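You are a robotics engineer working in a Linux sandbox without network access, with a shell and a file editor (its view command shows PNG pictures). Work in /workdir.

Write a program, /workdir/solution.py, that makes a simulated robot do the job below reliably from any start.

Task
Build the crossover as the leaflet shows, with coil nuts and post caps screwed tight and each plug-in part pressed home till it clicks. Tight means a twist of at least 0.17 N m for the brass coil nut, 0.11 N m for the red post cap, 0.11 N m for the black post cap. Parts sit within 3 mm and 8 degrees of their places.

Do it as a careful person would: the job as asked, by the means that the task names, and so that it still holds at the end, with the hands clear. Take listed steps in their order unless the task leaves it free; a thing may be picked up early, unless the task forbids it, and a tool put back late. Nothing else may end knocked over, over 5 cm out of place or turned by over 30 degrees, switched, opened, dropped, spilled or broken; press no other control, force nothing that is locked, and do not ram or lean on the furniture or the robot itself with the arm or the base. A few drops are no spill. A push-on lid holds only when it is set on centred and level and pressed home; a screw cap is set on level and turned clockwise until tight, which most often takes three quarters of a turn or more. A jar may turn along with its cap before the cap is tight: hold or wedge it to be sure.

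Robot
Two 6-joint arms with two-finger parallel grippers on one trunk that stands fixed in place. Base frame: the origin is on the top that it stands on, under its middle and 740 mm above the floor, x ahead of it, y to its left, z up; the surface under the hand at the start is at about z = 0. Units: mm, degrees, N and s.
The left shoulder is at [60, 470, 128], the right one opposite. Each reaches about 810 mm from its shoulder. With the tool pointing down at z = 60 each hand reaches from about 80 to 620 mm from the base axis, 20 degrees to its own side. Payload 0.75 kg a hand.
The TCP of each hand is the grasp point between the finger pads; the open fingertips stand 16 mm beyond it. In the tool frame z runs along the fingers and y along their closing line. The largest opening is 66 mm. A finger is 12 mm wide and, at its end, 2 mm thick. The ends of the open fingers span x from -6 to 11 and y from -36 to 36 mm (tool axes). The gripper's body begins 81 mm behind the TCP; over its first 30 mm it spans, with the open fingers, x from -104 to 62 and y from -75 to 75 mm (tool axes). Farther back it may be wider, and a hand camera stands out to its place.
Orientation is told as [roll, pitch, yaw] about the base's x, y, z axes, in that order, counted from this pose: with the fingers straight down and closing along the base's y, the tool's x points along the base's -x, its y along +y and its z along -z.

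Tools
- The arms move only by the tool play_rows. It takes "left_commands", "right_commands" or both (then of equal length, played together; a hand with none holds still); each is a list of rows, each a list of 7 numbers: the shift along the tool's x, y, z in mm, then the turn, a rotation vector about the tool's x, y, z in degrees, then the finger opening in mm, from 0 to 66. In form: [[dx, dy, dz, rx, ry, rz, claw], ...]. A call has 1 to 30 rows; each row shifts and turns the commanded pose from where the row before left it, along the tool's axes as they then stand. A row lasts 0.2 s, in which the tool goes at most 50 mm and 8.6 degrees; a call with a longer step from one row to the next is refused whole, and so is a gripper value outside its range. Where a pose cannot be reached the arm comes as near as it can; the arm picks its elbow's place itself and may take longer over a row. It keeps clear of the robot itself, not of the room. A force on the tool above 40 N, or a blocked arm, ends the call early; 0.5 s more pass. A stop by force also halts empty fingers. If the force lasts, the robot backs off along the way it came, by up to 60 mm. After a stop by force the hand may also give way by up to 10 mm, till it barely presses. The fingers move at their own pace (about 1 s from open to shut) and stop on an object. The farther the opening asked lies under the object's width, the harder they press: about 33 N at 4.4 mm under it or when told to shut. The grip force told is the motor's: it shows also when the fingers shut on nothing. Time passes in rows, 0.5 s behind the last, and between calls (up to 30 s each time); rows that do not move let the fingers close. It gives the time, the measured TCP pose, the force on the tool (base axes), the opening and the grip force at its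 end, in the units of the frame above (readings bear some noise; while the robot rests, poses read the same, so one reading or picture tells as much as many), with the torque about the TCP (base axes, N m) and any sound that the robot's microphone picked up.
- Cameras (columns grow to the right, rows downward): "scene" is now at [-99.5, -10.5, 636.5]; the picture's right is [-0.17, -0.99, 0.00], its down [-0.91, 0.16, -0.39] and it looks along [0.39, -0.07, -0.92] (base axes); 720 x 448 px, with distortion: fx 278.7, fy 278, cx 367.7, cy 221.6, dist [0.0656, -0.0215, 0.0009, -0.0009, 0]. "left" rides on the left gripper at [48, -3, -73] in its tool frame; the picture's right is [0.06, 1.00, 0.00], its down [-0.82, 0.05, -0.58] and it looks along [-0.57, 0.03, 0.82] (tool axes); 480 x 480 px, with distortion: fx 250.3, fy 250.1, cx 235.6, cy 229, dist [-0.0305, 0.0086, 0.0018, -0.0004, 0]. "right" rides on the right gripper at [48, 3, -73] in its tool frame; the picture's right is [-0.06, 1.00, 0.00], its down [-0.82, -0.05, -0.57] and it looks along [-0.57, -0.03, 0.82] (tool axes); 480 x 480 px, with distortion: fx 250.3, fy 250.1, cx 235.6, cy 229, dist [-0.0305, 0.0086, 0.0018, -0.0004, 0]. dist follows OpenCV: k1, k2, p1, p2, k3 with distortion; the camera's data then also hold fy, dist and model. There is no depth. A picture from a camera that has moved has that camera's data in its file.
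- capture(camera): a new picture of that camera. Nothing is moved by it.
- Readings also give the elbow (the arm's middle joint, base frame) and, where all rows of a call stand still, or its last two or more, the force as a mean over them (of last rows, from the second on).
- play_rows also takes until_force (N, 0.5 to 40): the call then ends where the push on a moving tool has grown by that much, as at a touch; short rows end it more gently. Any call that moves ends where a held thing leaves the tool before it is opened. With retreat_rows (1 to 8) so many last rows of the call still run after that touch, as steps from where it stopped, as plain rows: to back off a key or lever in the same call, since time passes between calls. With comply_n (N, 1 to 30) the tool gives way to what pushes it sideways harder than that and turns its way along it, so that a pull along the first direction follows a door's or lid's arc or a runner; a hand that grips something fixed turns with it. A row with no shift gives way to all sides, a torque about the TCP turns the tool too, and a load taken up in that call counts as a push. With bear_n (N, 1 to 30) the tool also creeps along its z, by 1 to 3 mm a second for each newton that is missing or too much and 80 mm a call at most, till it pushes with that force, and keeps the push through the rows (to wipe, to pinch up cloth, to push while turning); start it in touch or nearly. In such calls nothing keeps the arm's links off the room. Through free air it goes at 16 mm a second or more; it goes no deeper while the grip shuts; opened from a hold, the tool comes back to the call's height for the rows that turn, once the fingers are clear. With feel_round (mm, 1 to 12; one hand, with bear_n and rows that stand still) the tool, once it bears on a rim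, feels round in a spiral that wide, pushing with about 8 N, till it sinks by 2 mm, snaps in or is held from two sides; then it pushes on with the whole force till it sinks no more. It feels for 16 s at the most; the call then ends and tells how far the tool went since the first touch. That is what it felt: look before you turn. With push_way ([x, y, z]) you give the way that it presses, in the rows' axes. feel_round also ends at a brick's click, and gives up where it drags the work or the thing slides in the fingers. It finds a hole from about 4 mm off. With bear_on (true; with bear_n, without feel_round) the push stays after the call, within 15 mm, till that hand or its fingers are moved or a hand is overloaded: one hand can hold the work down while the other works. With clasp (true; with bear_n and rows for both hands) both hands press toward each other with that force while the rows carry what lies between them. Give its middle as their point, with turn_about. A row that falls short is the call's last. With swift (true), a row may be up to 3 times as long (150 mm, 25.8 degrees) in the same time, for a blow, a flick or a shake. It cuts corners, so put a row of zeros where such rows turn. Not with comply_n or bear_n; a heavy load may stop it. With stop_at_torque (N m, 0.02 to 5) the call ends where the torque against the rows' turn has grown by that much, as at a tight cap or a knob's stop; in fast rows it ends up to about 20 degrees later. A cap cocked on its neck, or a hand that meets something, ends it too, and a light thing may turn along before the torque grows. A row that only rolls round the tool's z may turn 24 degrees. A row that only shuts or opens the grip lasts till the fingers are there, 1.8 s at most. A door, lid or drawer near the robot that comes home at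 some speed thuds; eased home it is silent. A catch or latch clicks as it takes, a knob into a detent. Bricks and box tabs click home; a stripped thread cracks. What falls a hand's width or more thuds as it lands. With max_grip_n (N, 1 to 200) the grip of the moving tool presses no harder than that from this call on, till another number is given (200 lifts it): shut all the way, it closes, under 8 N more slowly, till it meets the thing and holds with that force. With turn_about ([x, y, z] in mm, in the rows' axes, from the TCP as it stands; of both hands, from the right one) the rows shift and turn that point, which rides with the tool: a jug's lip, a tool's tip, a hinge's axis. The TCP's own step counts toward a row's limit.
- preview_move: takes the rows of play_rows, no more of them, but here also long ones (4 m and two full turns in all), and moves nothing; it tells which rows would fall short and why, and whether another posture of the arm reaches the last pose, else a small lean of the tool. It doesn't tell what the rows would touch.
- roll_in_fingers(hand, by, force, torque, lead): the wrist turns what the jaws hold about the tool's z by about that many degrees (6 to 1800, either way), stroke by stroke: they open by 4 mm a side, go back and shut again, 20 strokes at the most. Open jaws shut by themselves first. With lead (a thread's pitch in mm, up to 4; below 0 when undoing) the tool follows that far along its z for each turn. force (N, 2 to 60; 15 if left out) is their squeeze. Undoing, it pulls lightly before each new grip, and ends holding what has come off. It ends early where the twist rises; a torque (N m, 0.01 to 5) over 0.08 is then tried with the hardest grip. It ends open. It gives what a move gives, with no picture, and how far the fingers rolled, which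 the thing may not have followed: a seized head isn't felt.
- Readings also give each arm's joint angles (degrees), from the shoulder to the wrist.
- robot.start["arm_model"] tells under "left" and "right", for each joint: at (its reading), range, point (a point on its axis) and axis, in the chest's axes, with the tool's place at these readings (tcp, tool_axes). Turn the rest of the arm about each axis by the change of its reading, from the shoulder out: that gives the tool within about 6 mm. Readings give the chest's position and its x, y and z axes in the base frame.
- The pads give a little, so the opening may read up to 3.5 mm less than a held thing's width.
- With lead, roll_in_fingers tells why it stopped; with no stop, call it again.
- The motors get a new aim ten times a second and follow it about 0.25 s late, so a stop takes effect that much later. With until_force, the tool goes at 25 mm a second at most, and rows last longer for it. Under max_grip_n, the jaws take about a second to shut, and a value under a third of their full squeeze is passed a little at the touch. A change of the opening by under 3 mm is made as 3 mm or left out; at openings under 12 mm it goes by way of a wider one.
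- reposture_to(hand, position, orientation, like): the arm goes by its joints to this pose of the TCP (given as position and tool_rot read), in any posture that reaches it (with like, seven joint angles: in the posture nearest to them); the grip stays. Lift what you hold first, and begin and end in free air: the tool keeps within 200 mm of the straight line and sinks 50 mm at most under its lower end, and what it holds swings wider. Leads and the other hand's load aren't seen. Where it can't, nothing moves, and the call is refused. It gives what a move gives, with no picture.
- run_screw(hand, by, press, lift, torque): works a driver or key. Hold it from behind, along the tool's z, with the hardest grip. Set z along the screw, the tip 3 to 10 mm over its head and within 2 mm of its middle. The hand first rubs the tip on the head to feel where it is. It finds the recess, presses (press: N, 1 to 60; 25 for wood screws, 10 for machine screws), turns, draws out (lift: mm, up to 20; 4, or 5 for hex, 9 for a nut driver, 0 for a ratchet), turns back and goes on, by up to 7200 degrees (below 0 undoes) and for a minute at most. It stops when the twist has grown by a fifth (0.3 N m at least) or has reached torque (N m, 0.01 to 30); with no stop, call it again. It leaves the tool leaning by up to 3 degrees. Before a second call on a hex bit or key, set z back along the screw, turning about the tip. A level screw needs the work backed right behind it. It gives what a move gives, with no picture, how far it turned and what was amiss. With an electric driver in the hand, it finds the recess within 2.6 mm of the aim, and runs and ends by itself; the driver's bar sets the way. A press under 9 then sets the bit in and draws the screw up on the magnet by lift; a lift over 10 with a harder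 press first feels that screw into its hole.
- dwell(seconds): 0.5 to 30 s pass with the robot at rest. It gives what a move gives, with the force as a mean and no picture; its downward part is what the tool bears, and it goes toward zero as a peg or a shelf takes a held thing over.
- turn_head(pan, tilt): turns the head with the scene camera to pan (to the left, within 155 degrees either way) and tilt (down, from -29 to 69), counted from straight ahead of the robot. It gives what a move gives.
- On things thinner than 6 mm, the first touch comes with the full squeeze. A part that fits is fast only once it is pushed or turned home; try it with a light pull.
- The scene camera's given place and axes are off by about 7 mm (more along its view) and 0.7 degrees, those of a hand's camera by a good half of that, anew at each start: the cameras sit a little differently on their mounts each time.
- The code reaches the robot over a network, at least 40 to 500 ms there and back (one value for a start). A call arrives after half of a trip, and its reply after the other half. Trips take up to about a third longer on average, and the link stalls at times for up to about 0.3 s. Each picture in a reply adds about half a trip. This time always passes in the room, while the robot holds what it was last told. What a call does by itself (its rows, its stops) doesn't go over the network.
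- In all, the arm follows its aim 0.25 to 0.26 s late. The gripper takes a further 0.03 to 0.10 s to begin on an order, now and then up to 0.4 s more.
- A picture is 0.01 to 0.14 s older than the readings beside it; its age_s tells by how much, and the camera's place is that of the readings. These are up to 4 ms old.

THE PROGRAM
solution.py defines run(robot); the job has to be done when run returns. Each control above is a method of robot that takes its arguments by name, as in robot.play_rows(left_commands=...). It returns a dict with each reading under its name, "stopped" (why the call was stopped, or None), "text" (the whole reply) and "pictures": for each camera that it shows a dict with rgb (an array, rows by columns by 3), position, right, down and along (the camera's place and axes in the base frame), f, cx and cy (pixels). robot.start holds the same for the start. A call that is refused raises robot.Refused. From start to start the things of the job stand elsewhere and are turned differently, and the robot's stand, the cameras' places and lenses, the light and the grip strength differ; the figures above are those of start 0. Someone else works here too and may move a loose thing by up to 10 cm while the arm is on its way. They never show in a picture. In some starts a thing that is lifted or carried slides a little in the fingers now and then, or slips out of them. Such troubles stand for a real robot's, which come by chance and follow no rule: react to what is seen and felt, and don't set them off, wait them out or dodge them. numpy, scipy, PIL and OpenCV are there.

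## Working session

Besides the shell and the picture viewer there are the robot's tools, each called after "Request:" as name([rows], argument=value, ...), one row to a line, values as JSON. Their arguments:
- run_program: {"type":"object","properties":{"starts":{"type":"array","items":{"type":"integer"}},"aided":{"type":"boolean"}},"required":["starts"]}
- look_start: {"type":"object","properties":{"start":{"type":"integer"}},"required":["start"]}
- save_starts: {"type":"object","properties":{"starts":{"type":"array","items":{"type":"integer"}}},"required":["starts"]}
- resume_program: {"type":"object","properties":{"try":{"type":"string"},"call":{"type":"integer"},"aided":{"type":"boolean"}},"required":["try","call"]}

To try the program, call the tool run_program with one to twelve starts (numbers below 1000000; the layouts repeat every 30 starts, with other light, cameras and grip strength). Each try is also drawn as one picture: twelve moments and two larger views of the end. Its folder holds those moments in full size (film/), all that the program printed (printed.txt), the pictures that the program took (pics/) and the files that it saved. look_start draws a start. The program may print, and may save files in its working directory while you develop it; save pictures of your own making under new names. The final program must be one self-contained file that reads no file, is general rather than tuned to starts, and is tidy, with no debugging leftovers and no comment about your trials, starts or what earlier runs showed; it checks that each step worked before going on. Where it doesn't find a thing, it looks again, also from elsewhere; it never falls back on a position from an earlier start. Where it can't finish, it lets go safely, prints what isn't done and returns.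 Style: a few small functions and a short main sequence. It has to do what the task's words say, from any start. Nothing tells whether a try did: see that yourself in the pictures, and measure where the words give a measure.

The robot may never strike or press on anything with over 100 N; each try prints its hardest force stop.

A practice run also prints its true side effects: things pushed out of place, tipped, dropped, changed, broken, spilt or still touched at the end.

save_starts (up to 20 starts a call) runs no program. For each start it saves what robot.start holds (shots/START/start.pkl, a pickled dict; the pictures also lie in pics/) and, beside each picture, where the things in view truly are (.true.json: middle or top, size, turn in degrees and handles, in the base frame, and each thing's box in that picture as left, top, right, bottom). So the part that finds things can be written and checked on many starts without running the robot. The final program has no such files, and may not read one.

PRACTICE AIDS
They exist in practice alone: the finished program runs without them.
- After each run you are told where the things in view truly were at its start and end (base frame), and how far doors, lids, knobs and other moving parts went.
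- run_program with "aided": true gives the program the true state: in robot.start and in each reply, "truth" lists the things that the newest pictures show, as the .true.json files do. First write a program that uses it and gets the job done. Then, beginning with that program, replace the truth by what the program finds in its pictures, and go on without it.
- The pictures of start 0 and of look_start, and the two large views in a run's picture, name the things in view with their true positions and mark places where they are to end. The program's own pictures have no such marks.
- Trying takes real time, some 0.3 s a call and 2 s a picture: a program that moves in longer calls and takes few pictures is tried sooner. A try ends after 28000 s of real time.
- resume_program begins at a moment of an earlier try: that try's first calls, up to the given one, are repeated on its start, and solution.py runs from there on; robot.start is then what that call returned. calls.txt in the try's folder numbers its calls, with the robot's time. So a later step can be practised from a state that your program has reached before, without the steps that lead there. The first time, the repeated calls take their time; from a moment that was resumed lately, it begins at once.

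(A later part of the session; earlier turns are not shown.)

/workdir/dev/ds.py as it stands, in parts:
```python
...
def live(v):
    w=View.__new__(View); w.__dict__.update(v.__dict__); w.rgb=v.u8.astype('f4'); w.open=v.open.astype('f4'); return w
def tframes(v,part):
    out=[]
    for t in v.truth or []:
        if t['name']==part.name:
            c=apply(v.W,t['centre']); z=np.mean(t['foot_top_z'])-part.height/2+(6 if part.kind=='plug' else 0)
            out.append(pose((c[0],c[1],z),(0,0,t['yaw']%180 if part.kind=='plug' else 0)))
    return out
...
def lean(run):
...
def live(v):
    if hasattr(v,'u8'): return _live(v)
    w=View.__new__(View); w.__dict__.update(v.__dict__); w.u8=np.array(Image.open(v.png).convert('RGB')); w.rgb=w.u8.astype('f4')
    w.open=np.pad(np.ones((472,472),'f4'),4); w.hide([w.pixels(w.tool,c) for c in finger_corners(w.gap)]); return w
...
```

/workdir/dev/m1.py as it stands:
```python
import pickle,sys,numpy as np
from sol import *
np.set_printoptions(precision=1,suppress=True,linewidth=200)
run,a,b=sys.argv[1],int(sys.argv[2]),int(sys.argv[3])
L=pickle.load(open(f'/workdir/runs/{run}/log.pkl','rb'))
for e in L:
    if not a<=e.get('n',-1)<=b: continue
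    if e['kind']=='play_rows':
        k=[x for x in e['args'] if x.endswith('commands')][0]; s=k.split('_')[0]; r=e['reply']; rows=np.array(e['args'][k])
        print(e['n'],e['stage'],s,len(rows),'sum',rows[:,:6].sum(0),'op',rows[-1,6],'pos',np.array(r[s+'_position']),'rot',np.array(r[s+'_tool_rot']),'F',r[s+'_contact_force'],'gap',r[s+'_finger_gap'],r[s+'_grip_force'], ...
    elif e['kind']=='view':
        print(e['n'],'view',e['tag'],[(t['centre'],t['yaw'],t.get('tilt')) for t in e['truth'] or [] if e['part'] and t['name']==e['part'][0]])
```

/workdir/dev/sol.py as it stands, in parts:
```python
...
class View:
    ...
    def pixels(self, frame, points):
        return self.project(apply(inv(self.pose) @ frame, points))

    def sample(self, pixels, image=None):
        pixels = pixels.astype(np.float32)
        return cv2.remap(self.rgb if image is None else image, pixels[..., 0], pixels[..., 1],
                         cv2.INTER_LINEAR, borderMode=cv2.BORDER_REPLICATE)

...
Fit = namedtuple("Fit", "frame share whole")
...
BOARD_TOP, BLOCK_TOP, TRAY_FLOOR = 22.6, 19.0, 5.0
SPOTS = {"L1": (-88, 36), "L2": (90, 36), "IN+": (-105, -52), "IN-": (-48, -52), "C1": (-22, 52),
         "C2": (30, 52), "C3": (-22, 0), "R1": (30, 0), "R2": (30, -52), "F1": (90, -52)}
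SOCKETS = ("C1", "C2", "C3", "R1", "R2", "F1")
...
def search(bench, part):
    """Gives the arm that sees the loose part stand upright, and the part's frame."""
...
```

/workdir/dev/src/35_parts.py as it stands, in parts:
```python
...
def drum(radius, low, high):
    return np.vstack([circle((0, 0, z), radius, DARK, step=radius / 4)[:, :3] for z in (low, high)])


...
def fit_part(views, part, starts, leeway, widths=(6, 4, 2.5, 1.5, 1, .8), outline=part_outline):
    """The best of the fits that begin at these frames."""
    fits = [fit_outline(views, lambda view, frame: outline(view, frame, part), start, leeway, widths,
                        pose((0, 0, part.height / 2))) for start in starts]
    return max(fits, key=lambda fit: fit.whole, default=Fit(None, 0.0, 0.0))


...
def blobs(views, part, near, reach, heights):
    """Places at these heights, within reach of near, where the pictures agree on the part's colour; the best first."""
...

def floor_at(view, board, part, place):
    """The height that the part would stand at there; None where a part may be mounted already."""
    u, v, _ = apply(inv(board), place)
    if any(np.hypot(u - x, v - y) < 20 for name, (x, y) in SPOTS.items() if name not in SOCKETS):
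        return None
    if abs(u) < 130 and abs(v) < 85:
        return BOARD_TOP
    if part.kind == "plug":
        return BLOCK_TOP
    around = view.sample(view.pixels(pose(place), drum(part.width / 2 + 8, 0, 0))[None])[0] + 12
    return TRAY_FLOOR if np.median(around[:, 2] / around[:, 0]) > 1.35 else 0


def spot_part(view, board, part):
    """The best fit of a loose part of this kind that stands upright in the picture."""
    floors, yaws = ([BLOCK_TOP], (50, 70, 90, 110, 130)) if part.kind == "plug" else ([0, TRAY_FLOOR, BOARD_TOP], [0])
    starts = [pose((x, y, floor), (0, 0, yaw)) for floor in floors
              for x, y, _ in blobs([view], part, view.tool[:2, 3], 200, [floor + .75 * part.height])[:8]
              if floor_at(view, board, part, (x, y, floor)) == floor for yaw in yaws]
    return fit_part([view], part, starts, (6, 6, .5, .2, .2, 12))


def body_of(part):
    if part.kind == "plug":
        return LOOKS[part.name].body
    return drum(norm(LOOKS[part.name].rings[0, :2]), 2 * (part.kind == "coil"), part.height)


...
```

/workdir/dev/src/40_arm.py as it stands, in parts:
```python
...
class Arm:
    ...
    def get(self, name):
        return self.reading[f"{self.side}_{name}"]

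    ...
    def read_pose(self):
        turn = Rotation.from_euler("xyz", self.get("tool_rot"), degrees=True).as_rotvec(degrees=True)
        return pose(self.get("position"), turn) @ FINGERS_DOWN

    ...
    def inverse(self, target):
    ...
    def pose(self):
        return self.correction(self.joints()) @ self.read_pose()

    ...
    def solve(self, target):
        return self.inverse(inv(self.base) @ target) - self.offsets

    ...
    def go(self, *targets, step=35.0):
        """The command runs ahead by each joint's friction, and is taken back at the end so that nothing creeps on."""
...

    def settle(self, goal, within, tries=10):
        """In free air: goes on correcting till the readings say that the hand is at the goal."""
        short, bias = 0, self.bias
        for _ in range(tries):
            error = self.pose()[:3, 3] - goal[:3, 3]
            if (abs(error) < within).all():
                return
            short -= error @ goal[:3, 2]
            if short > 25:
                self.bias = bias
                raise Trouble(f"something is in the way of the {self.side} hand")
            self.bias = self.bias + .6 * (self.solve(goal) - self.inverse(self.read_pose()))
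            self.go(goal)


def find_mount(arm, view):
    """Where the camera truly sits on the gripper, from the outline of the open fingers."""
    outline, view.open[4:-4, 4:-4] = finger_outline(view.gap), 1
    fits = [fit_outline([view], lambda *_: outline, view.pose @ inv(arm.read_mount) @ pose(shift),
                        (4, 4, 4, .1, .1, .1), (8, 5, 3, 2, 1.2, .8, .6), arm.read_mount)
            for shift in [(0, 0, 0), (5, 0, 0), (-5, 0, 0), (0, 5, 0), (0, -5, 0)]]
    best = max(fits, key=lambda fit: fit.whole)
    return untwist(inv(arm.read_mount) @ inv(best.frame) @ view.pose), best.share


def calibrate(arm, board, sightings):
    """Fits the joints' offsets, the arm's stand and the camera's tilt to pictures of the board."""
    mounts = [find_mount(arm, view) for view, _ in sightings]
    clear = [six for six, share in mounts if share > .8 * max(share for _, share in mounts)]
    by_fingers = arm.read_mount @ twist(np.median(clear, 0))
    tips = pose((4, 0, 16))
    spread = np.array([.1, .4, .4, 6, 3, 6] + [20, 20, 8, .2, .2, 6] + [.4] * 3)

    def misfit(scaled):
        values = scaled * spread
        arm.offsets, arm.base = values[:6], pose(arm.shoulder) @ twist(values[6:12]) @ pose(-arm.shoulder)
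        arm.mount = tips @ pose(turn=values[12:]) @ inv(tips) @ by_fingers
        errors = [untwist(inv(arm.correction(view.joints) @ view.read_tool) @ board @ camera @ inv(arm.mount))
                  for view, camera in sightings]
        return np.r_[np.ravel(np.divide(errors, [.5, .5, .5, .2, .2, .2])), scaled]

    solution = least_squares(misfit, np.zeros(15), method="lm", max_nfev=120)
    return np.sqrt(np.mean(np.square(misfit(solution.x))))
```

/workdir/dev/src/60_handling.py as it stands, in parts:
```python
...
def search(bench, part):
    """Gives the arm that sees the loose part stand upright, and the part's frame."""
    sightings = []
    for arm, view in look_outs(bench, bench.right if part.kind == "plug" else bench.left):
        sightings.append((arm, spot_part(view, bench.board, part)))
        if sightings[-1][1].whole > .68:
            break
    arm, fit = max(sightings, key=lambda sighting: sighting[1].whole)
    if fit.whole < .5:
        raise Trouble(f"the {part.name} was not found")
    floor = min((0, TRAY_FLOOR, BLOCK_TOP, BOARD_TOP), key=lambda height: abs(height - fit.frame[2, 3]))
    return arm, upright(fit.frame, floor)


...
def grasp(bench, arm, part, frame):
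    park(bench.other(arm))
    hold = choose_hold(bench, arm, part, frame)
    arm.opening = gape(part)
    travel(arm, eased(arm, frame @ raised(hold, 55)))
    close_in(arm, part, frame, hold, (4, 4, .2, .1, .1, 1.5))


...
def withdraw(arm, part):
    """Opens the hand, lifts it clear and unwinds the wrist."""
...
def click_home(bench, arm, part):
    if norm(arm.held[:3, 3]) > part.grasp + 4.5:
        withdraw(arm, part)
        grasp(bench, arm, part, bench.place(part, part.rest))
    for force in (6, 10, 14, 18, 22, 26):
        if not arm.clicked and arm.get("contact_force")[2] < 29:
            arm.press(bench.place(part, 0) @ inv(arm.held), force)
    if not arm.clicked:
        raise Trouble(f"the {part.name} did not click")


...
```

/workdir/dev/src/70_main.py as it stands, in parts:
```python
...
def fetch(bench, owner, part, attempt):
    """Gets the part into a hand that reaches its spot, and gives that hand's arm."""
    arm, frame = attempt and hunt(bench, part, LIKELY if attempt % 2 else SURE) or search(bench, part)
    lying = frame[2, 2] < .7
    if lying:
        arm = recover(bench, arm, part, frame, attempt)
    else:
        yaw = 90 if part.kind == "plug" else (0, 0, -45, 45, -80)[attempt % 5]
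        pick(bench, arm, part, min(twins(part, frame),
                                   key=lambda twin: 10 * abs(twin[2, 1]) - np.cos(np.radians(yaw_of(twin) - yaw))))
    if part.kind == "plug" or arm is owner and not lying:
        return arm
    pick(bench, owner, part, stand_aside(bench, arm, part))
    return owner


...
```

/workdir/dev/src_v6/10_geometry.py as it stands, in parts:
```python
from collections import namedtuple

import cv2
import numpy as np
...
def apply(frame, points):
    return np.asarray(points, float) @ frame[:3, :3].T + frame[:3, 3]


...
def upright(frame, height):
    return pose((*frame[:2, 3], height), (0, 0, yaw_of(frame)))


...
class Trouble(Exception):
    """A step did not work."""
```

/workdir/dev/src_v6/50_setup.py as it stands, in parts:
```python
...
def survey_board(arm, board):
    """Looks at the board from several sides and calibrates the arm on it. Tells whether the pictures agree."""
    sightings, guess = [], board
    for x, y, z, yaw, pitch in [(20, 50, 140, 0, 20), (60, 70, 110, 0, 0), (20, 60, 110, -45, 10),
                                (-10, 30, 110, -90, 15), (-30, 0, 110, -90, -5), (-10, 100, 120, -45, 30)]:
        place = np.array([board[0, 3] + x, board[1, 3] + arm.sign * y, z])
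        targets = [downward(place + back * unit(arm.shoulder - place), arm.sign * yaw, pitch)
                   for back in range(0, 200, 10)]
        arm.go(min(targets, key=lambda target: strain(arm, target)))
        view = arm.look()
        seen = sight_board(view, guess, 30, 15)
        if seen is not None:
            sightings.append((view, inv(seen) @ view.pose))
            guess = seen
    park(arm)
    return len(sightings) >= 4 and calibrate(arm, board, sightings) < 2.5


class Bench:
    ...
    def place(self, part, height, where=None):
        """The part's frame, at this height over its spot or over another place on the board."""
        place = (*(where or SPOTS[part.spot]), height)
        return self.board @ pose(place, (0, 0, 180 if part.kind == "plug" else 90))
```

```bash
cd /workdir; for s in 130 134 145; do echo "=== $s"; grep -E "went wrong|Stopped|!!|Traceback|Error|TROUBLE|TEST|FLIPPED|dropping|hunt|fallen|hand_over|lay_aside|\*\*|install" runs/037_start$s/printed.txt | grep -v "torque grew" | cut -c1-150 | head -42; done; grep -E -B6 "went wrong" runs/037_start156/printed.txt | cut -c1-150;  grep -E "candidate" runs/037_start156/printed.txt | wc -l; grep MARK runs/037_start156/printed.txt
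```

```text
=== 130
TEST plain large coil
[53]    install large coil/L1 -> None
TEST flip brass coil nut
[79]    hand_over l brass coil nut/L1 -> r
FLIPPED [{'name': 'brass coil nut', 'centre': [272.0, 51.0, 29.0], 'size': [25.0, 24.0, 13.0], 'yaw': -180.0, 'tilt': 180, 'foot_top_z': [22.0, 35.0]}
[182]      hand_over l brass coil nut/L1 -> r
A step went wrong: the brass coil nut on L1 does not get tight.
[260]     hunt brass coil nut/L1 -> l [298.6 257.2   4.8   0.    0.  -32.4]
[342]    install brass coil nut/L1 -> None
TEST plain small coil
A step went wrong: the small coil is no longer where it was.
[430]     hunt small coil/L2 -> l [275.5  52.3  35.1   0.    0.  -83.8]
A step went wrong: the small coil is no longer where it was.
[510]     hunt small coil/L2 -> l [276.   50.8  35.4   0.    0.   27.2]
A step went wrong: the small coil is no longer where it was.
[590]     hunt small coil/L2 -> l [275.6  50.8  35.4   0.    0.  121.2]
A step went wrong: the small coil is no longer where it was.
[675]     hunt small coil/L2 -> l [ 274.7   49.7   35.5   -0.    -0.  -149. ]
A step went wrong: the small coil is no longer where it was.
TROUBLE the small coil could not be fitted
TEST plain brass coil nut
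      !! MOVED crossover leaflet [551.0, 108.0, 133.0] -> [591.0, 83.0, 133.0] yaw -91.0 -90.0 tilt 0 ['pick', 'grasp', 'close_in', 'refit']
A step went wrong: the brass coil nut is no longer where it was.
[860]     hunt brass coil nut/L2 -> None
A step went wrong: the brass coil nut was not found.
[1013]     hunt brass coil nut/L2 -> None
A step went wrong: the brass coil nut is no longer where it was.
[1170]     hunt brass coil nut/L2 -> None
A step went wrong: the brass coil nut is no longer where it was.
[1328]     hunt brass coil nut/L2 -> None
A step went wrong: the brass coil nut was not found.
TROUBLE the brass coil nut could not be fitted
=== 134
TEST plain small coil
[87]    install small coil/L2 -> None
TEST flip brass coil nut
[117]    hand_over l brass coil nut/L2 -> r
FLIPPED [{'name': 'brass coil nut', 'centre': [330.0, 19.0, 29.0], 'size': [25.0, 24.0, 13.0], 'yaw': 175.0, 'tilt': 180, 'foot_top_z': [22.0, 35.0]},
[255]      hand_over r brass coil nut/L2 -> l
A step went wrong: the brass coil nut on L2 does not get tight.
[329]     hunt brass coil nut/L2 -> l [ 322.7   21.5   21.4   -0.    -0.  -131.4]
[444]    install brass coil nut/L2 -> None
TEST noclick2 red capacitor
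A step went wrong: (test) no click.
[521]     hunt red capacitor/C2 -> r [369.5 -54.9  30.8  70.  -71.4 -68.7]
[546]     pick_fallen r red capacitor/C2 -> True
      !! MOVED red capacitor [363.0, -56.0, 30.0] -> [348.0, 16.0, 184.0] yaw -91.0 180.0 tilt 45 ['hand_over', 'close_in', 'refit']
[566]     hand_over r red capacitor/C2 -> l
A step went wrong: (test) no click.
[593]      ** click_home ['heard: snap']
[596]    install red capacitor/C2 -> None
TEST noclick orange fuse
      !! MOVED red capacitor [390.0, -56.0, 41.0] -> [390.0, -57.0, 35.0] yaw 89.0 89.0 tilt 0 ['search']
A step went wrong: (test) no click.
[636]      ** click_home ['heard: snap']
[639]    install orange fuse/F1 -> None
=== 145
TEST drop red post cap
   dropping at row 6 of 12
A step went wrong: the red post cap is not in the fingers.
      !! MOVED red post cap [193.0, 250.0, 15.0] -> [191.0, 180.0, 10.0] yaw -86.0 -83.0 tilt 0 []
[96]     hunt red post cap/IN+ -> l [198.3 167.7   0.6 -12.6  -3.8 -54.9]
[165]    install red post cap/IN+ -> None
TEST noclick blue plug-in capacitor
A step went wrong: (test) no click.
[245]     hunt blue plug-in capacitor/C1 -> l [277.5  37.6  33.5  74.8 -65.7 -75.8]
[270]      ** pick_fallen ['stopped in row 7 (left hand): the held thing left the tool; the commanded pose is now the measured one']
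A step went wrong: stopped in row 7 (left hand): the held thing left the tool; the commanded pose is now the measured one.
      !! MOVED blue plug-in capacitor [253.0, 47.0, 32.0] -> [253.0, 50.0, 32.0] yaw -90.0 -90.0 tilt 90 []
[327]     hunt blue plug-in capacitor/C1 -> l [278.3  40.4  33.1  75.2 -65.3 -76.4]
[353]     pick_fallen l blue plug-in capacitor/C1 -> True
      !! MOVED blue plug-in capacitor [253.0, 50.0, 32.0] -> [331.0, -8.0, 185.0] yaw -90.0 1.0 tilt 46 ['hand_over', 'close_in', 'refit']
[370]     hand_over l blue plug-in capacitor/C1 -> r
[386]      ** click_home ['heard: snap']
[389]    install blue plug-in capacitor/C1 -> None
TEST noclick2 white resistor
A step went wrong: (test) no click.
A step went wrong: (test) no click.
[484]     hunt white resistor/R1 -> r [247.1 -13.8  28.9   0.    0.   90.1]
[509]      ** click_home ['heard: snap']
[512]    install white resistor/R1 -> None
[108]        press 3 off [ 0.63 -0.46 -0.67] F [0.3, 2.7, 6.7]
[111]    install small coil/L2 -> None
MARK L1thread 111 t=226
[114]          search whole 0.83 err [-0.6  0.  -0.3] tilt 0
[114]     search brass coil nut/L1 -> l [289.3 323.1   5.    0.    0.    0. ]
[116]          refit whole 0.14 err [-39.9  44.2  -0. ] tilt 0
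A step went wrong: the brass coil nut is no longer where it was.
1
MARK L1coil 29 t=62
MARK L2coil 56 t=115
MARK L1thread 111 t=226
MARK L2thread 252 t=535
MARK IN+thread 374 t=793
MARK IN-thread 428 t=910
MARK C1plug 484 t=1027
MARK C2plug 573 t=1213
MARK C3plug 602 t=1276
MARK R1plug 627 t=1332
MARK R2plug 655 t=1393
MARK F1plug 680 t=1447
```

```bash
cd /workdir/dev; sed -n '/^TEST plain small coil/,$p' ../runs/037_start130/printed.txt | grep -v candidate | grep -v "^$" | cut -c1-150 | awk 'NR<30 || (NR>42 && NR<82)'; python3 m1.py 037_start130 740 750 | cut -c1-170
```

```text
TEST plain small coil
MARK L2coil 342 t=697
[344]          search whole 0.84 err [ 1.6 -0.8 -0.6] tilt 0
[344]     search small coil/L2 -> l [372.5 251.2   5.    0.    0.    0.1]
[346]          refit whole 0.84 err [ 0.4 -0.3  0.1] tilt 0
[348]          refit whole 0.84 err [ 0.3 -0.3  0.5] tilt 0
[351]          refit whole 0.84 err [ 0.3 -0.   0.8] tilt 0
[352]      grasp l small coil/L2 -> None [   1.     0.    20.5   -0.  -179.9   -0. ]
[355]          sight whole 0.75 slide [ 1.7  0.  -0.2  0.  -2.3  0. ] held err [-0.2 -0.   0.1] tilt 1 gap 39.3
[360]      creep l -> 24.0
[363]     set_down l small coil/L2 -> None
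[366]          refit whole 0.50 err [  5.5  -2.8 -12.1] tilt 0
[368]          refit whole 0.50 err [  6.2   0.9 -11.6] tilt 0
[374]          refit whole 0.44 err [  3.4   0.6 -11. ] tilt 0
A step went wrong: the small coil is no longer where it was.
[379]     free_hands small coil/L2 -> None
[430]     hunt small coil/L2 -> l [275.5  52.3  35.1   0.    0.  -83.8]
[432]          refit whole 0.85 err [-0.1  0.1 -0. ] tilt 0
[434]          refit whole 0.84 err [-0.2  0.1 -0.1] tilt 0
[438]          refit whole 0.83 err [0.2 0.2 0.2] tilt 0
[439]      grasp l small coil/L2 -> None [ -0.3   0.   19.5   0.  180.    0. ]
[442]          sight whole 0.76 slide [ 1.4  0.  -0.6  0.  -2.3  0. ] held err [ 0.2 -0.1 -0.2] tilt 1 gap 39.1
[448]      creep l -> 24.3
[451]     set_down l small coil/L2 -> None
[454]          refit whole 0.47 err [  4.5   0.6 -12.1] tilt 0
A step went wrong: the small coil is no longer where it was.
[459]     free_hands small coil/L2 -> None
[510]     hunt small coil/L2 -> l [276.   50.8  35.4   0.    0.   27.2]
[512]          refit whole 0.85 err [ 0.3 -0.5  0. ] tilt 0
[597]          refit whole 0.82 err [-0.2  0.5  0.4] tilt 0
[598]      grasp l small coil/L2 -> None [ -0.7   0.   20.    0.  179.7   0. ]
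[601]          sight whole 0.75 slide [ 0.7  0.  -0.8  0.  -1.9  0. ] held err [ 0.4 -0.1 -0.1] tilt 1 gap 38.9
[610]      creep l -> 24.6
[613]     set_down l small coil/L2 -> None
[616]          refit whole 0.50 err [  4.1  -2.4 -12.2] tilt 0
[619]          refit whole 0.48 err [  2.9  -0.1 -12. ] tilt 0
A step went wrong: the small coil is no longer where it was.
[624]     free_hands small coil/L2 -> None
[675]     hunt small coil/L2 -> l [ 274.7   49.7   35.5   -0.    -0.  -149. ]
[677]          refit whole 0.85 err [0.1 0.3 0.1] tilt 0
[679]          refit whole 0.85 err [ 0.2  0.3 -0.3] tilt 0
[682]          refit whole 0.84 err [ 0.1  0.3 -0.1] tilt 0
[683]      grasp l small coil/L2 -> None [   0.6    0.    19.5   -0.  -179.8   -0. ]
[686]          sight whole 0.75 slide [ 1.5  0.  -0.4  0.  -2.6  0. ] held err [-0.   0.1 -0.4] tilt 0 gap 38.9
[690]      creep l -> 24.2
[693]     set_down l small coil/L2 -> None
[696]          refit whole 0.47 err [  4.7  -2.7 -12. ] tilt 0
A step went wrong: the small coil is no longer where it was.
[701]     free_hands small coil/L2 -> None
TROUBLE the small coil could not be fitted
TEST plain brass coil nut
MARK L2thread 701 t=1418
[704]          search whole 0.18 err [-25.2  13.6 -25.4] tilt 0
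[706]          search whole 0.00 
[708]          search whole 0.18 err [ 30.2 312.4 -48. ] tilt 0
[710]          search whole 0.00 
[712]          search whole 0.00 
[714]          search whole 0.30 err [ 16.2 -55.9   0.6] tilt 0
[716]          search whole 0.68 err [198.8 -50.5 -48.1] tilt 0
[718]          search whole 0.48 err [ 24.9   3.6 -25. ] tilt 0
[720]          search whole 0.35 err [-4.7  2.7  0.6] tilt 0
[722]          search whole 0.26 err [23.6 17.2  0.7] tilt 0
[725]          search whole 0.36 err [  13.5 -234.3  -22.1] tilt 0
[727]          search whole 0.51 err [ 206.5 -182.3  -47.8] tilt 0
[729]          search whole 0.33 err [-39.9 -58.3   1. ] tilt 0
[731]          search whole 0.33 err [  88.6 -242.8  -22.1] tilt 0
[733]          search whole 0.31 err [ 18.6  -1.8 -25.6] tilt 0
[735]          search whole 0.39 err [   9.  -350.2  -22.1] tilt 0
740 search/travel right 10 sum [-73.3 -75.2 -13.2  -0.3   0.1  -0. ] op 66.0 pos [ 275.2 -321.7  139.5] rot [ 1.9 10.3 -2.5] F [0.7, 0.1, 1.0] gap 65.6 0.1 t 1491.8 
741 view search [([272.0, 50.0, 29.0], -63.0, 0), ([326.0, 113.0, 54.0], -105.0, 0)]
742 search/travel right 12 sum [  7.8 158.3   3.3   0.6   0.2   0.1] op 66.0 pos [ 275.4 -163.4  138.2] rot [ 0.6 10.5 -2.8] F [0.6, 1.1, 0.7] gap 65.6 0.1 t 1495.5 
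743 view search [([272.0, 50.0, 29.0], -63.0, 0), ([326.0, 113.0, 54.0], -105.0, 0)]
744 pick/grasp/travel right 11 sum [   6.9 -135.1  -34.4   -1.1  -10.3   -0.4] op 66.0 pos [ 265.2 -299.1  171. ] rot [ 2.1  0.3 -2.7] F [-0.4, 0.5, -0.6] gap 65.6 0.1 t 
745 pick/grasp/travel left 19 sum [-233.9 -237.9  138.1    1.4  -17.3   -0.1] op 43.0 pos [522.1  56.5  79.4] rot [ -1.4 -18.3   0. ] F [-3.6, 1.0, 6.6] gap 43.0 0.0 t 15
746 view pick/grasp/close_in/refit [([272.0, 50.0, 29.0], -63.0, 0), ([326.0, 113.0, 54.0], -105.0, 0)]
747 free_hands/withdraw/let_go left 1 sum [ 0.  0. -0.  0.  0.  0.] op 43.0 pos [522.   56.4  78.9] rot [ -1.5 -18.3   0.1] F [-0.6, -2.2, 8.5] gap 43.0 0.1 t 1505.4 
748 free_hands/withdraw/let_go left 1 sum [0. 0. 0. 0. 0. 0.] op 43.0 pos [522.   56.5  79. ] rot [ -1.5 -18.3   0.1] F [-0.6, -2.8, 7.6] gap 43.0 0.1 t 1506.4 
749 free_hands/withdraw left 8 sum [-14.6  -2.  -42.    3.9  -4.5  -1.1] op 43.0 pos [523.2  60.4 105.3] rot [ -4.5 -21.7   1.2] F [-2.2, 1.2, -1.3] gap 43.0 0.0 t 1508.9
750 free_hands/withdraw/let_go right 1 sum [-0. -0. -0. -0. -0.  0.] op 66.0 pos [ 265.6 -299.3  171.4] rot [ 2.2  0.2 -2.8] F [-0.1, 0.2, -0.1] gap 65.6 0.0 t 1509.9 
```

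```bash
cd /workdir/dev; sed -n '/^TEST noclick blue/,/hunt/p' ../runs/037_start145/printed.txt | grep -v candidate | cut -c1-150; python3 m1.py 037_start145 188 200 | cut -c1-190;  sed -n '/^TEST noclick2 red/,/hunt/p' ../runs/037_start134/printed.txt | grep -v candidate | cut -c1-150; python3 m1.py 037_start134 466 476 | cut -c1-190
```

```text
TEST noclick blue plug-in capacitor
MARK C1plug 165 t=305
[168]          search whole 0.83 err [ 1.1 -0.8 -0.7] yaw 0 tilt 0
[168]     search blue plug-in capacitor/C1 -> r [ 289.5 -285.    19.     0.     0.    90.2]
[170]          refit whole 0.82 err [ 0.6 -0.4  0.3] yaw -1 tilt 0
[172]          refit whole 0.83 err [ 0.9 -0.8  0.5] yaw -1 tilt 0
[178]          refit whole 0.83 err [ 0.5 -0.3  0.3] yaw -2 tilt 0
[179]      grasp r blue plug-in capacitor/C1 -> None [  -0.5    0.    22.6    0.8 -179.9   -0. ]
[182]          sight whole 0.62 slide [ 0.1  0.   0.2  0.  -0.1  0.8] held err [ 0.5  1.5 -0.2] yaw -1 tilt 2 gap 19.4
[184]          sight whole 0.58 slide [-0.   0.  -0.1  0.   0.2  0. ] held err [-0.8  0.5  0.3] yaw -1 tilt 0 gap 19.4
[187]        press 3 off [ 0.19 -0.38  2.78] F [1.0, 1.2, 6.4]
[187]      slip_in r -> True
[187]     engage r blue plug-in capacitor/C1 -> None
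A step went wrong: (test) no click.
[192]     free_hands blue plug-in capacitor/C1 -> None
[196]          height_on_spot whole 0.29 err [39.4  2.1  7.8] yaw 0 tilt 90
[196]      height_on_spot r blue plug-in capacitor/C1 -> None
[245]     hunt blue plug-in capacitor/C1 -> l [277.5  37.6  33.5  74.8 -65.7 -75.8]
188 free_hands/withdraw/let_go left 1 sum [ 0.  0.  0. -0. -0.  0.] op 40.5 pos [256.4 303.8 169.2] rot [-2.2 -2.3  3.5] F [0.1, 0.5, -0.6] gap 40.2 0.1 t 349.6 
189 free_hands/withdraw/let_go left 1 sum [0. 0. 0. 0. 0. 0.] op 40.5 pos [256.4 303.8 169.2] rot [-2.2 -2.3  3.5] F [0.7, 0.3, -1.7] gap 40.2 0.0 t 350.5 
190 free_hands/withdraw/let_go right 3 sum [ -3.4  -1.8 -21.9   0.9  -2.2   0.2] op 0.0 pos [295.9  44.2  51.9] rot [-0.1  0.6 86.4] F [-0.6, -2.0, 0.5] gap 19.4 33.4 t 351.8 
191 free_hands/withdraw/let_go right 1 sum [0. 0. 0. 0. 0. 0.] op 40.0 pos [296.3  44.2  52.2] rot [-0.2  0.6 86.8] F [0.0, -1.3, -0.3] gap 40.4 0.1 t 353.1 
192 free_hands/withdraw right 8 sum [ -0.8  -0.8 -44.8   1.1  -2.8  -0.2] op 40.0 pos [296.7  43.9  96.3] rot [-1.5 -2.1 86.8] F [0.4, 1.3, 0.0] gap 40.4 0.0 t 355.5 
193 travel right 18 sum [ 91.2  -1.2 -65.   -8.9  15.5  89.4] op 40.0 pos [234.  -27.4 169.1] rot [-1.4 14.7 -2.9] F [0.4, 2.1, -0.2] gap 40.4 0.2 t 359.8 
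194 view  [([253.0, 47.0, 32.0], -90.0, 90)]
195 inspect/travel right 19 sum [-93.3  16.4  68.2  11.  -15.5 -88.9] op 40.0 pos [295.1  44.4  92.4] rot [-1.3 -1.8 86.8] F [-2.4, -7.2, -1.5] gap 40.4 0.1 t 365.6 
196 view inspect/height_on_spot [([253.0, 47.0, 32.0], -90.0, 90)]
197 hunt/travel right 20 sum [ 234.2 -194.   -89.3    4.     3.5   89.5] op 40.0 pos [ 265.  -294.6  168.9] rot [ 0.3  0.1 -2.8] F [1.7, 1.0, 1.8] gap 40.4 0.1 t 370.7 
198 hunt/travel left 8 sum [ 34.5 -10.6  31.2  -0.9   9.6   0.9] op 66.0 pos [223.4 291.9 138. ] rot [-0.9  7.2  2.6] F [0.4, 0.2, -0.1] gap 66.0 0.1 t 373.0 
199 view hunt [([253.0, 47.0, 32.0], -90.0, 90)]
200 hunt/travel left 9 sum [-69.9  -3.3  -9.1  -0.   -0.2   0.2] op 66.0 pos [294.4 291.7 136.5] rot [-1.2  7.5  2.5] F [-0.8, 0.3, -2.5] gap 66.0 0.0 t 375.8 
TEST noclick2 red capacitor
MARK C2plug 444 t=797
[446]          search whole 0.85 err [ 0.4 -0.9 -0.3] yaw 0 tilt 0
[446]     search red capacitor/C2 -> r [ 273.  -338.3   19.     0.     0.    86.2]
[448]          refit whole 0.81 err [ 0.5 -0.8  0.1] yaw 0 tilt 0
[450]          refit whole 0.79 err [ 0.2 -0.5 -0.1] yaw 0 tilt 0
[453]          refit whole 0.84 err [ 0.2 -0.1 -0.6] yaw 1 tilt 0
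[454]      grasp r red capacitor/C2 -> None [  -0.6    0.    21.9   -0.  -179.8   -0. ]
[457]          sight whole 0.59 slide [ 0.2  0.   0.2  0.  -1.4  0. ] held err [ 0.2  0.  -0.1] yaw -0 tilt 1 gap 14.9
[459]          sight whole 0.54 slide [ 0.4  0.  -0.1  0.  -1.2  0. ] held err [-0.1  0.2 -0.1] yaw 0 tilt 0 gap 14.9
[464]        press 3 off [-0.11 -0.05  2.54] F [-0.1, 1.1, 5.7]
[464]      slip_in r -> True
[464]     engage r red capacitor/C2 -> None
A step went wrong: (test) no click.
[469]     free_hands red capacitor/C2 -> None
[473]          height_on_spot whole 0.35 err [26.7 -1.1  1.5] yaw 0 tilt 91
[473]      height_on_spot r red capacitor/C2 -> None
[521]     hunt red capacitor/C2 -> r [369.5 -54.9  30.8  70.  -71.4 -68.7]
466 free_hands/withdraw/let_go left 1 sum [0. 0. 0. 0. 0. 0.] op 43.0 pos [274.9 302.4 174.5] rot [-1.9  2.8 -0.5] F [-0.8, 1.0, -0.1] gap 42.8 0.0 t 833.2 
467 free_hands/withdraw/let_go right 3 sum [ -3.4  -2.3 -19.8   1.5  -1.7  -0.2] op 0.0 pos [390.9 -59.8  54. ] rot [ 1.3 -0.1 90.7] F [0.7, 0.8, -1.1] gap 14.9 32.6 t 834.4 
468 free_hands/withdraw/let_go right 1 sum [0. 0. 0. 0. 0. 0.] op 35.0 pos [390.1 -60.2  54.4] rot [ 1.5  0.1 90.7] F [-2.3, -2.9, -0.6] gap 35.0 0.0 t 835.6 
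469 free_hands/withdraw right 8 sum [  0.3   1.5 -45.2  -0.3   0.3  -0.1] op 35.0 pos [390.4 -61.   97.7] rot [ 1.7  0.3 90.8] F [1.5, 1.8, -0.7] gap 35.0 0.1 t 837.8 
470 travel right 18 sum [ 54.6  34.  -64.6 -10.2  11.1  88.6] op 35.0 pos [330.3 -77.7 175.6] rot [ 0.7 16.2  2.3] F [1.1, 2.0, 0.3] gap 35.0 0.0 t 842.1 
471 view  [([363.0, -56.0, 30.0], -91.0, 91)]
472 inspect/travel right 19 sum [-65.6 -31.4  71.4  13.9 -11.4 -87.5] op 35.0 pos [388.5 -62.   90.1] rot [ 1.6  0.3 90.5] F [-2.4, -3.0, -1.6] gap 35.0 0.1 t 847.6 
473 view inspect/height_on_spot [([363.0, -56.0, 30.0], -91.0, 91)]
474 hunt/travel right 20 sum [232.  -60.1 -79.9   0.5  -0.6  89.1] op 35.0 pos [ 277.8 -303.6  171.5] rot [1.1 1.  1.3] F [0.9, 0.3, -1.9] gap 35.0 0.0 t 852.5 
475 hunt/travel left 9 sum [-51.3 -53.9  25.7  -0.8  10.    0. ] op 66.0 pos [321.8 247.8 141.7] rot [-0.7 13.3 -0.8] F [-1.0, 0.3, -0.5] gap 65.7 0.1 t 855.0 
476 view hunt [([363.0, -56.0, 30.0], -91.0, 91)]
```

```bash
cd /workdir/dev; grep -h -B1 "\]  *search .* -> " ../runs/028_start*/printed.txt ../runs/03[167]_start*/printed.txt | grep "search whole" | awk '{print $4}' | sort -n | uniq -c | tr '\n' ';'; echo; grep -h -A3 "engage .*\(capacitor\|resistor\|fuse\)" ../runs/028_start*/printed.txt ../runs/03[167]_start*/printed.txt | grep -c refit; python3 - <<'EOF'
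def sub(f,a,b):
    p='src/'+f; s=open(p).read(); assert s.count(a)==1,(f,a,s.count(a)); open(p,'w').write(s.replace(a,b))
sub('10_geometry.py','from collections import namedtuple\n','from collections import namedtuple\nfrom itertools import product\n')
sub('40_arm.py','''            for shift in [(0, 0, 0), (5, 0, 0), (-5, 0, 0), (0, 5, 0), (0, -5, 0)]]''','''            for shift in product(range(-10, 11, 5), repeat=3)]''')
sub('40_arm.py','share > .8 * max(','share > .92 * max(')
sub('50_setup.py','calibrate(arm, board, sightings) < 2.5','calibrate(arm, board, sightings) < 1.2')
s=open('src/40_arm.py').read(); a=s.index('    def settle('); b=s.index('def find_mount')
s=s[:a]+'''    def settle(self, goal, within, tries=10):
        """Goes on correcting till the readings say that the hand is at the goal, or just clear of what it touches."""
        held_back, bias = 0, self.bias
        for _ in range(tries):
            error = self.pose()[:3, 3] - goal[:3, 3]
            short, push = -error @ goal[:3, 2], -np.dot(self.get("contact_force"), goal[:3, 2])
            if short > .5 and push > 6.5:
                goal, held_back, self.bias = goal @ pose((0, 0, -short - 1)), held_back + short, bias
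                if held_back > 4:
                    raise Trouble(f"something is in the way of the {self.side} hand")
            elif (abs(error) < within).all():
                return
            else:
                self.bias = self.bias + .6 * (self.solve(goal) - self.inverse(self.read_pose()))
            self.go(goal)


'''+s[b:]
open('src/40_arm.py','w').write(s)
s=open('src/35_parts.py').read(); a=s.index('def floor_at('); b=s.index('def body_of')
s=s[:a]+'''def floor_at(view, board, part, place):
    """The height that the part would stand at there; None toward the leaflet and where a part may be mounted."""
    u, v, _ = apply(inv(board), place)
    if v > 150 or any(np.hypot(u - x, v - y) < 20 for name, (x, y) in SPOTS.items() if name not in SOCKETS):
        return None
    if abs(u) < 130 and abs(v) < 85:
        return BOARD_TOP
    if part.kind == "plug":
        return BLOCK_TOP
    around = view.sample(view.pixels(pose(place), drum(part.width / 2 + 8, 0, 0))[None])[0] + 12
    return TRAY_FLOOR if np.percentile(around[:, 2] / around[:, 0], 70) > 1.25 else 0


def spot_part(view, board, part):
    """The best fit of a loose part of this kind that stands upright in the picture."""
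    floors, yaws = ([BLOCK_TOP], (50, 70, 90, 110, 130)) if part.kind == "plug" else ([0, TRAY_FLOOR, BOARD_TOP], [0])
    best = Fit(None, 0.0, 0.0)
    for floor in floors:
        for x, y, _ in blobs([view], part, view.tool[:2, 3], 200, [floor + .75 * part.height])[:8]:
            starts = [pose((x, y, floor), (0, 0, yaw)) for yaw in yaws]
            fit = fit_part([view], part, starts, (6, 6, .5, .2, .2, 12))
            if fit.whole > best.whole and floor_at(view, board, part, fit.frame[:3, 3]) == floor:
                best = fit._replace(frame=upright(fit.frame, floor))
    return best


'''+s[b:]
open('src/35_parts.py','w').write(s)
sub('60_handling.py','''    if fit.whole < .5:
        raise Trouble(f"the {part.name} was not found")
    floor = min((0, TRAY_FLOOR, BLOCK_TOP, BOARD_TOP), key=lambda height: abs(height - fit.frame[2, 3]))
    return arm, upright(fit.frame, floor)
''','''    if fit.whole < .56:
        raise Trouble(f"the {part.name} was not found")
    return arm, fit.frame
''')
sub('60_handling.py','''    if norm(arm.held[:3, 3]) > part.grasp + 4.5:
        withdraw(arm, part)
        grasp(bench, arm, part, bench.place(part, part.rest))
''','')
sub('70_main.py','(0, 0, -45, 45, -80)[attempt % 5]','(0, 0, -80, -45, 45)[attempt % 5]')
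EOF
./build.sh; python3 lint.py
```

```text
      6 0.00;      1 0.37;      1 0.38;      1 0.42;      1 0.68;      3 0.70;      1 0.71;      1 0.72;      5 0.73;      9 0.74;      5 0.75;     10 0.76;      7 0.77;     17 0.78;     11 0.79;     14 0.80;     14 0.81;     29 0.82;     48 0.83;     67 0.84;     39 0.85;     14 0.86;
6
unused {'run'}
long [] 1314 lines
```

```bash
cd /workdir/dev; grep -B2 -A7 "engage .*\(capacitor\|resistor\|fuse\)" ../runs/028_start*/printed.txt ../runs/03[167]_start*/printed.txt | grep -B4 -A5 refit | cut -c9-170 | head -30; cat > s6.py <<'EOF'
from ds import *
import time
runs=sorted(r.split('/')[-1] for r in glob.glob('/workdir/runs/03[17]_start*'))
for run in runs:
    if run in('037_start151','037_start130'): continue
    V=[v for v in lean(run) if v.tag.endswith('search')]; out=[]; t=time.time()
    for v in V[:16]:
        f=spot_part(live(v),v.board,v.part); T=tframes(v,v.part)
        e=min((f.frame[:3,3]-x[:3,3] for x in T),key=norm) if f.frame is not None and T else np.ones(3)*99
        out.append('%.2f'%f.whole+('' if norm(e)<3.5 else f'({v.part.spot} {v.n} {np.round(e)})'))
    print(run,' '.join(out),'t %.1f'%((time.time()-t)/len(out)),flush=True)
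EOF
timeout 550 python3 s6.py
```

```text
028_start4/printed.txt-[673]    install blue plug-in capacitor/C1 -> True
028_start4/printed.txt-MARK C2plug 673 t=1355
028_start4/printed.txt-[675]          search whole 0.84 err [-0.3  0.  -0.3] yaw -1 tilt 0
028_start4/printed.txt-[675]     search red capacitor/C2 -> r [ 175.7 -308.6   19.     0.     0.    96.1]
028_start4/printed.txt-[677]          refit whole 0.81 err [-0.   0.5 -0.3] yaw -0 tilt 0

028_start4/printed.txt-[711]        press 3 off [0.11 0.4  2.99] F [-1.1, -4.5, 2.4]
028_start4/printed.txt-[711]      slip_in r -> True
028_start4/printed.txt:[711]     engage r red capacitor/C2 -> None
028_start4/printed.txt-[712]        press 6 off [-0.01  0.07  3.18] F [2.0, 3.3, 11.5]

031_start74/printed.txt-[445]    install blue plug-in capacitor/C1 -> True
031_start74/printed.txt-MARK C2plug 445 t=744
031_start74/printed.txt-[447]          search whole 0.83 err [ 0.7 -0.7  0.2] yaw -0 tilt 0
031_start74/printed.txt-[447]     search red capacitor/C2 -> r [ 270.2 -331.9   19.     0.     0.    85.9]
031_start74/printed.txt-[449]          refit whole 0.77 err [ 0.2 -0.9 -0.3] yaw 1 tilt 0

031_start74/printed.txt-[474]        press 3 off [-0.25  0.12  3.11] F [0.5, -0.8, 7.7]
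031_start74/printed.txt-[474]      slip_in r -> True
031_start74/printed.txt:[474]     engage r red capacitor/C2 -> None
031_start74/printed.txt-[475]        press 6 off [-0.23  0.52  5.  ] F [-2.2, -2.1, 11.6]

031_start74/printed.txt-[529]    install white resistor/R1 -> True
031_start74/printed.txt-MARK R2plug 529 t=890
031_start74/printed.txt-[531]          search whole 0.84 err [ 0.2 -1.3 -0.2] yaw 0 tilt 0
031_start74/printed.txt-[531]     search green resistor/R2 -> r [ 274.7 -252.5   19.     0.     0.    86.5]
031_start74/printed.txt-[533]          refit whole 0.81 err [ 0.3 -0.7 -0.2] yaw 1 tilt 0

031_start74/printed.txt-[548]        press 3 off [-0.24 -0.47  0.22] F [0.1, -0.5, 8.3]
031_start74/printed.txt-[548]      slip_in r -> True
031_start70 0.81 0.83 0.80 0.76 0.78 0.75 0.63 0.82 0.83 0.78 0.80 0.85 0.85 0.81 t 0.3
031_start74 0.86 0.85 0.85 0.83 0.80 0.67 0.52(IN- 369 [74. 81. -5.]) 0.72 0.81 0.83 0.73 0.84 0.84 0.80 t 0.3
031_start76 0.85 0.84 0.83 0.84 0.77 0.74 0.83 0.80 0.82 0.83 0.86 0.83 t 0.3
031_start85 0.83 0.83 0.82 0.77 0.79 0.78 0.79 0.76 0.84 0.82 0.84 0.82 t 0.3
031_start87 0.84 0.84 0.85 0.81 0.76 0.81 0.82 0.84 0.82 0.84 0.84 0.69 0.33(F1 547 [ 83. -84.   0.]) 0.63 0.66 0.82 t 0.3
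031_start89 0.84 0.84 0.84 0.85 0.82 0.74 0.77 0.82 0.78 0.75 0.85 0.85 0.82 t 0.3
037_start134 0.83 0.85 0.83 t 0.4
037_start145 0.80 0.83 0.83 t 0.3
037_start150 0.84 0.84 0.84 0.77 0.75 0.80 0.83 0.77 0.82 0.86 0.85 0.82 t 0.3
037_start152 0.84 0.84 0.80 0.75 0.74 0.77 0.83 0.85 0.82 0.85 0.85 0.83 t 0.3
037_start156 0.84 0.85 0.83 0.83 0.80 0.73 0.84 0.79 0.82 0.85 0.86 0.83 t 0.3
037_start157 0.85 0.85 0.85 0.84 0.78 0.84 0.84 0.85 0.83 0.84 0.85 0.83 t 0.3
037_start159 0.84 0.83 0.83 0.78 0.79 0.78 0.84 0.78 0.82 0.81 0.86 0.84 t 0.3
037_start168 0.83 0.78 0.78 0.76 0.74 0.79 0.84 0.82 0.82 0.83 0.84 0.85 t 0.3
037_start170 0.85 0.85 0.83 0.81 0.78 0.68 0.84 0.83 0.83 0.84 0.85 0.62 0.59(F1 600 [-2.  5.  0.]) 0.82 t 0.3
037_start171 0.83 0.83 0.78 0.75 0.79 0.70 0.80 0.82 0.82 0.81 0.84 0.81 t 0.2
```

```bash
cd /workdir/dev; python3 - <<'EOF'
import glob,re
for f in sorted(glob.glob('/workdir/runs/0[23][1678]_start*/printed.txt')):
    L=open(f).read().split('\n'); cur=''
    for i,l in enumerate(L):
        if l.startswith('MARK'): cur=l.split()[1]
        m=re.search(r'sight whole (\S+) slide \[(.*?)\] held err \[(.*?)\]',l)
        if m:
            e=[float(x) for x in m[3].split()]
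            if abs(e[2])>3.5 and '026' not in f:
                print(f.split('/')[3],cur,l.strip()[:130])
                if 'plug' in cur: print('\n'.join('          '+x.strip()[:110] for x in L[i+1:i+14] if re.search('press|snap|grasp|wrong|install',x)))
EOF
```

```text
027_start8 C3plug [517]          sight whole 0.58 slide [ 1.9  0.  -7.8  0.   2.2  0. ] held err [ -0.2   2.6 -10.6] yaw -0 tilt 3 gap 14.8
          [527]        press 3 off [-3.   -1.13 -4.56] F [-1.0, -0.5, 0.6]
          [528]        press 1 off [-1.71 -0.67 -1.16] F [1.0, 0.4, 2.1]
          [538]    install yellow capacitor/C3 -> True
027_start8 C3plug [521]          sight whole 0.61 slide [ 0.2  0.  -5.7  0.   2.1  0. ] held err [ -0.5   5.4 -13. ] yaw -0 tilt 1 gap 14.8
          [527]        press 3 off [-3.   -1.13 -4.56] F [-1.0, -0.5, 0.6]
          [528]        press 1 off [-1.71 -0.67 -1.16] F [1.0, 0.4, 2.1]
          [538]    install yellow capacitor/C3 -> True
028_start45 C1plug [553]          sight whole 0.53 slide [ -0.7   0.  -11.3   0.    4.3   0. ] held err [ 0.2  0.5 10.4] yaw 19 tilt 2 gap 19.4
          [566]        press 3 off [-0.5  -0.62  5.46] F [-0.1, -0.1, 15.8]
          [572]        press 3 off [-0.09 -0.26  5.51] F [-0.8, -2.6, 14.6]
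          [586]        press 3 off [0.29 0.18 5.97] F [0.3, -1.4, 12.4]
028_start45 C1plug [762]          sight whole 0.50 slide [-1.1  0.  -4.2  0.   2.8  0. ] held err [-1.4  0.4  3.9] yaw 9 tilt 2 gap 19.8
          [769]        press 3 off [-0.89 -0.35 -1.86] F [1.7, 1.0, 2.6]
          [770]        press 2 off [-0.73 -0.34 -0.38] F [-0.3, 1.4, 10.1]
          [791]      grasp r blue plug-in capacitor/C1 -> None [  0.    0.   21.8   0.  179.9   0. ]
031_start89 L1coil [43]          sight whole 0.75 slide [ 0.2  0.  -5.   0.  -1.   0. ] held err [1.4 0.3 4.5] tilt 1 gap 53.5
031_start89 L2coil [98]          sight whole 0.72 slide [-0.9  0.   4.4  0.  -3.   0. ] held err [ 3.  -0.1 -5.1] tilt 2 gap 39.2
037_start150 R2plug [570]          sight whole 0.67 slide [-0.3  0.  -4.5  0.   2.9  0. ] held err [-0.7  0.5  4.9] yaw -0 tilt 7 gap 14.8
          [575]        press 3 off [0.18 0.89 0.73] F [1.7, 3.5, 8.0]
          [586]      grasp r green resistor/R2 -> None [  3.1   0.   19.2   0.  180.    0. ]
          [587]        press 6 off [  0.64 -10.95   4.  ] F [-8.0, -24.4, 22.0]
          [588]      ** click_home ['heard: snap']
          [588]        press 10 off [  0.46 -10.84  -1.45] F [-6.2, -22.3, 19.7]
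037_start170 L2coil [72]          sight whole 0.73 slide [-1.1  0.   4.   0.  -1.9  0. ] held err [ 2.5  0.3 -4.5] tilt 1 gap 39.2
```

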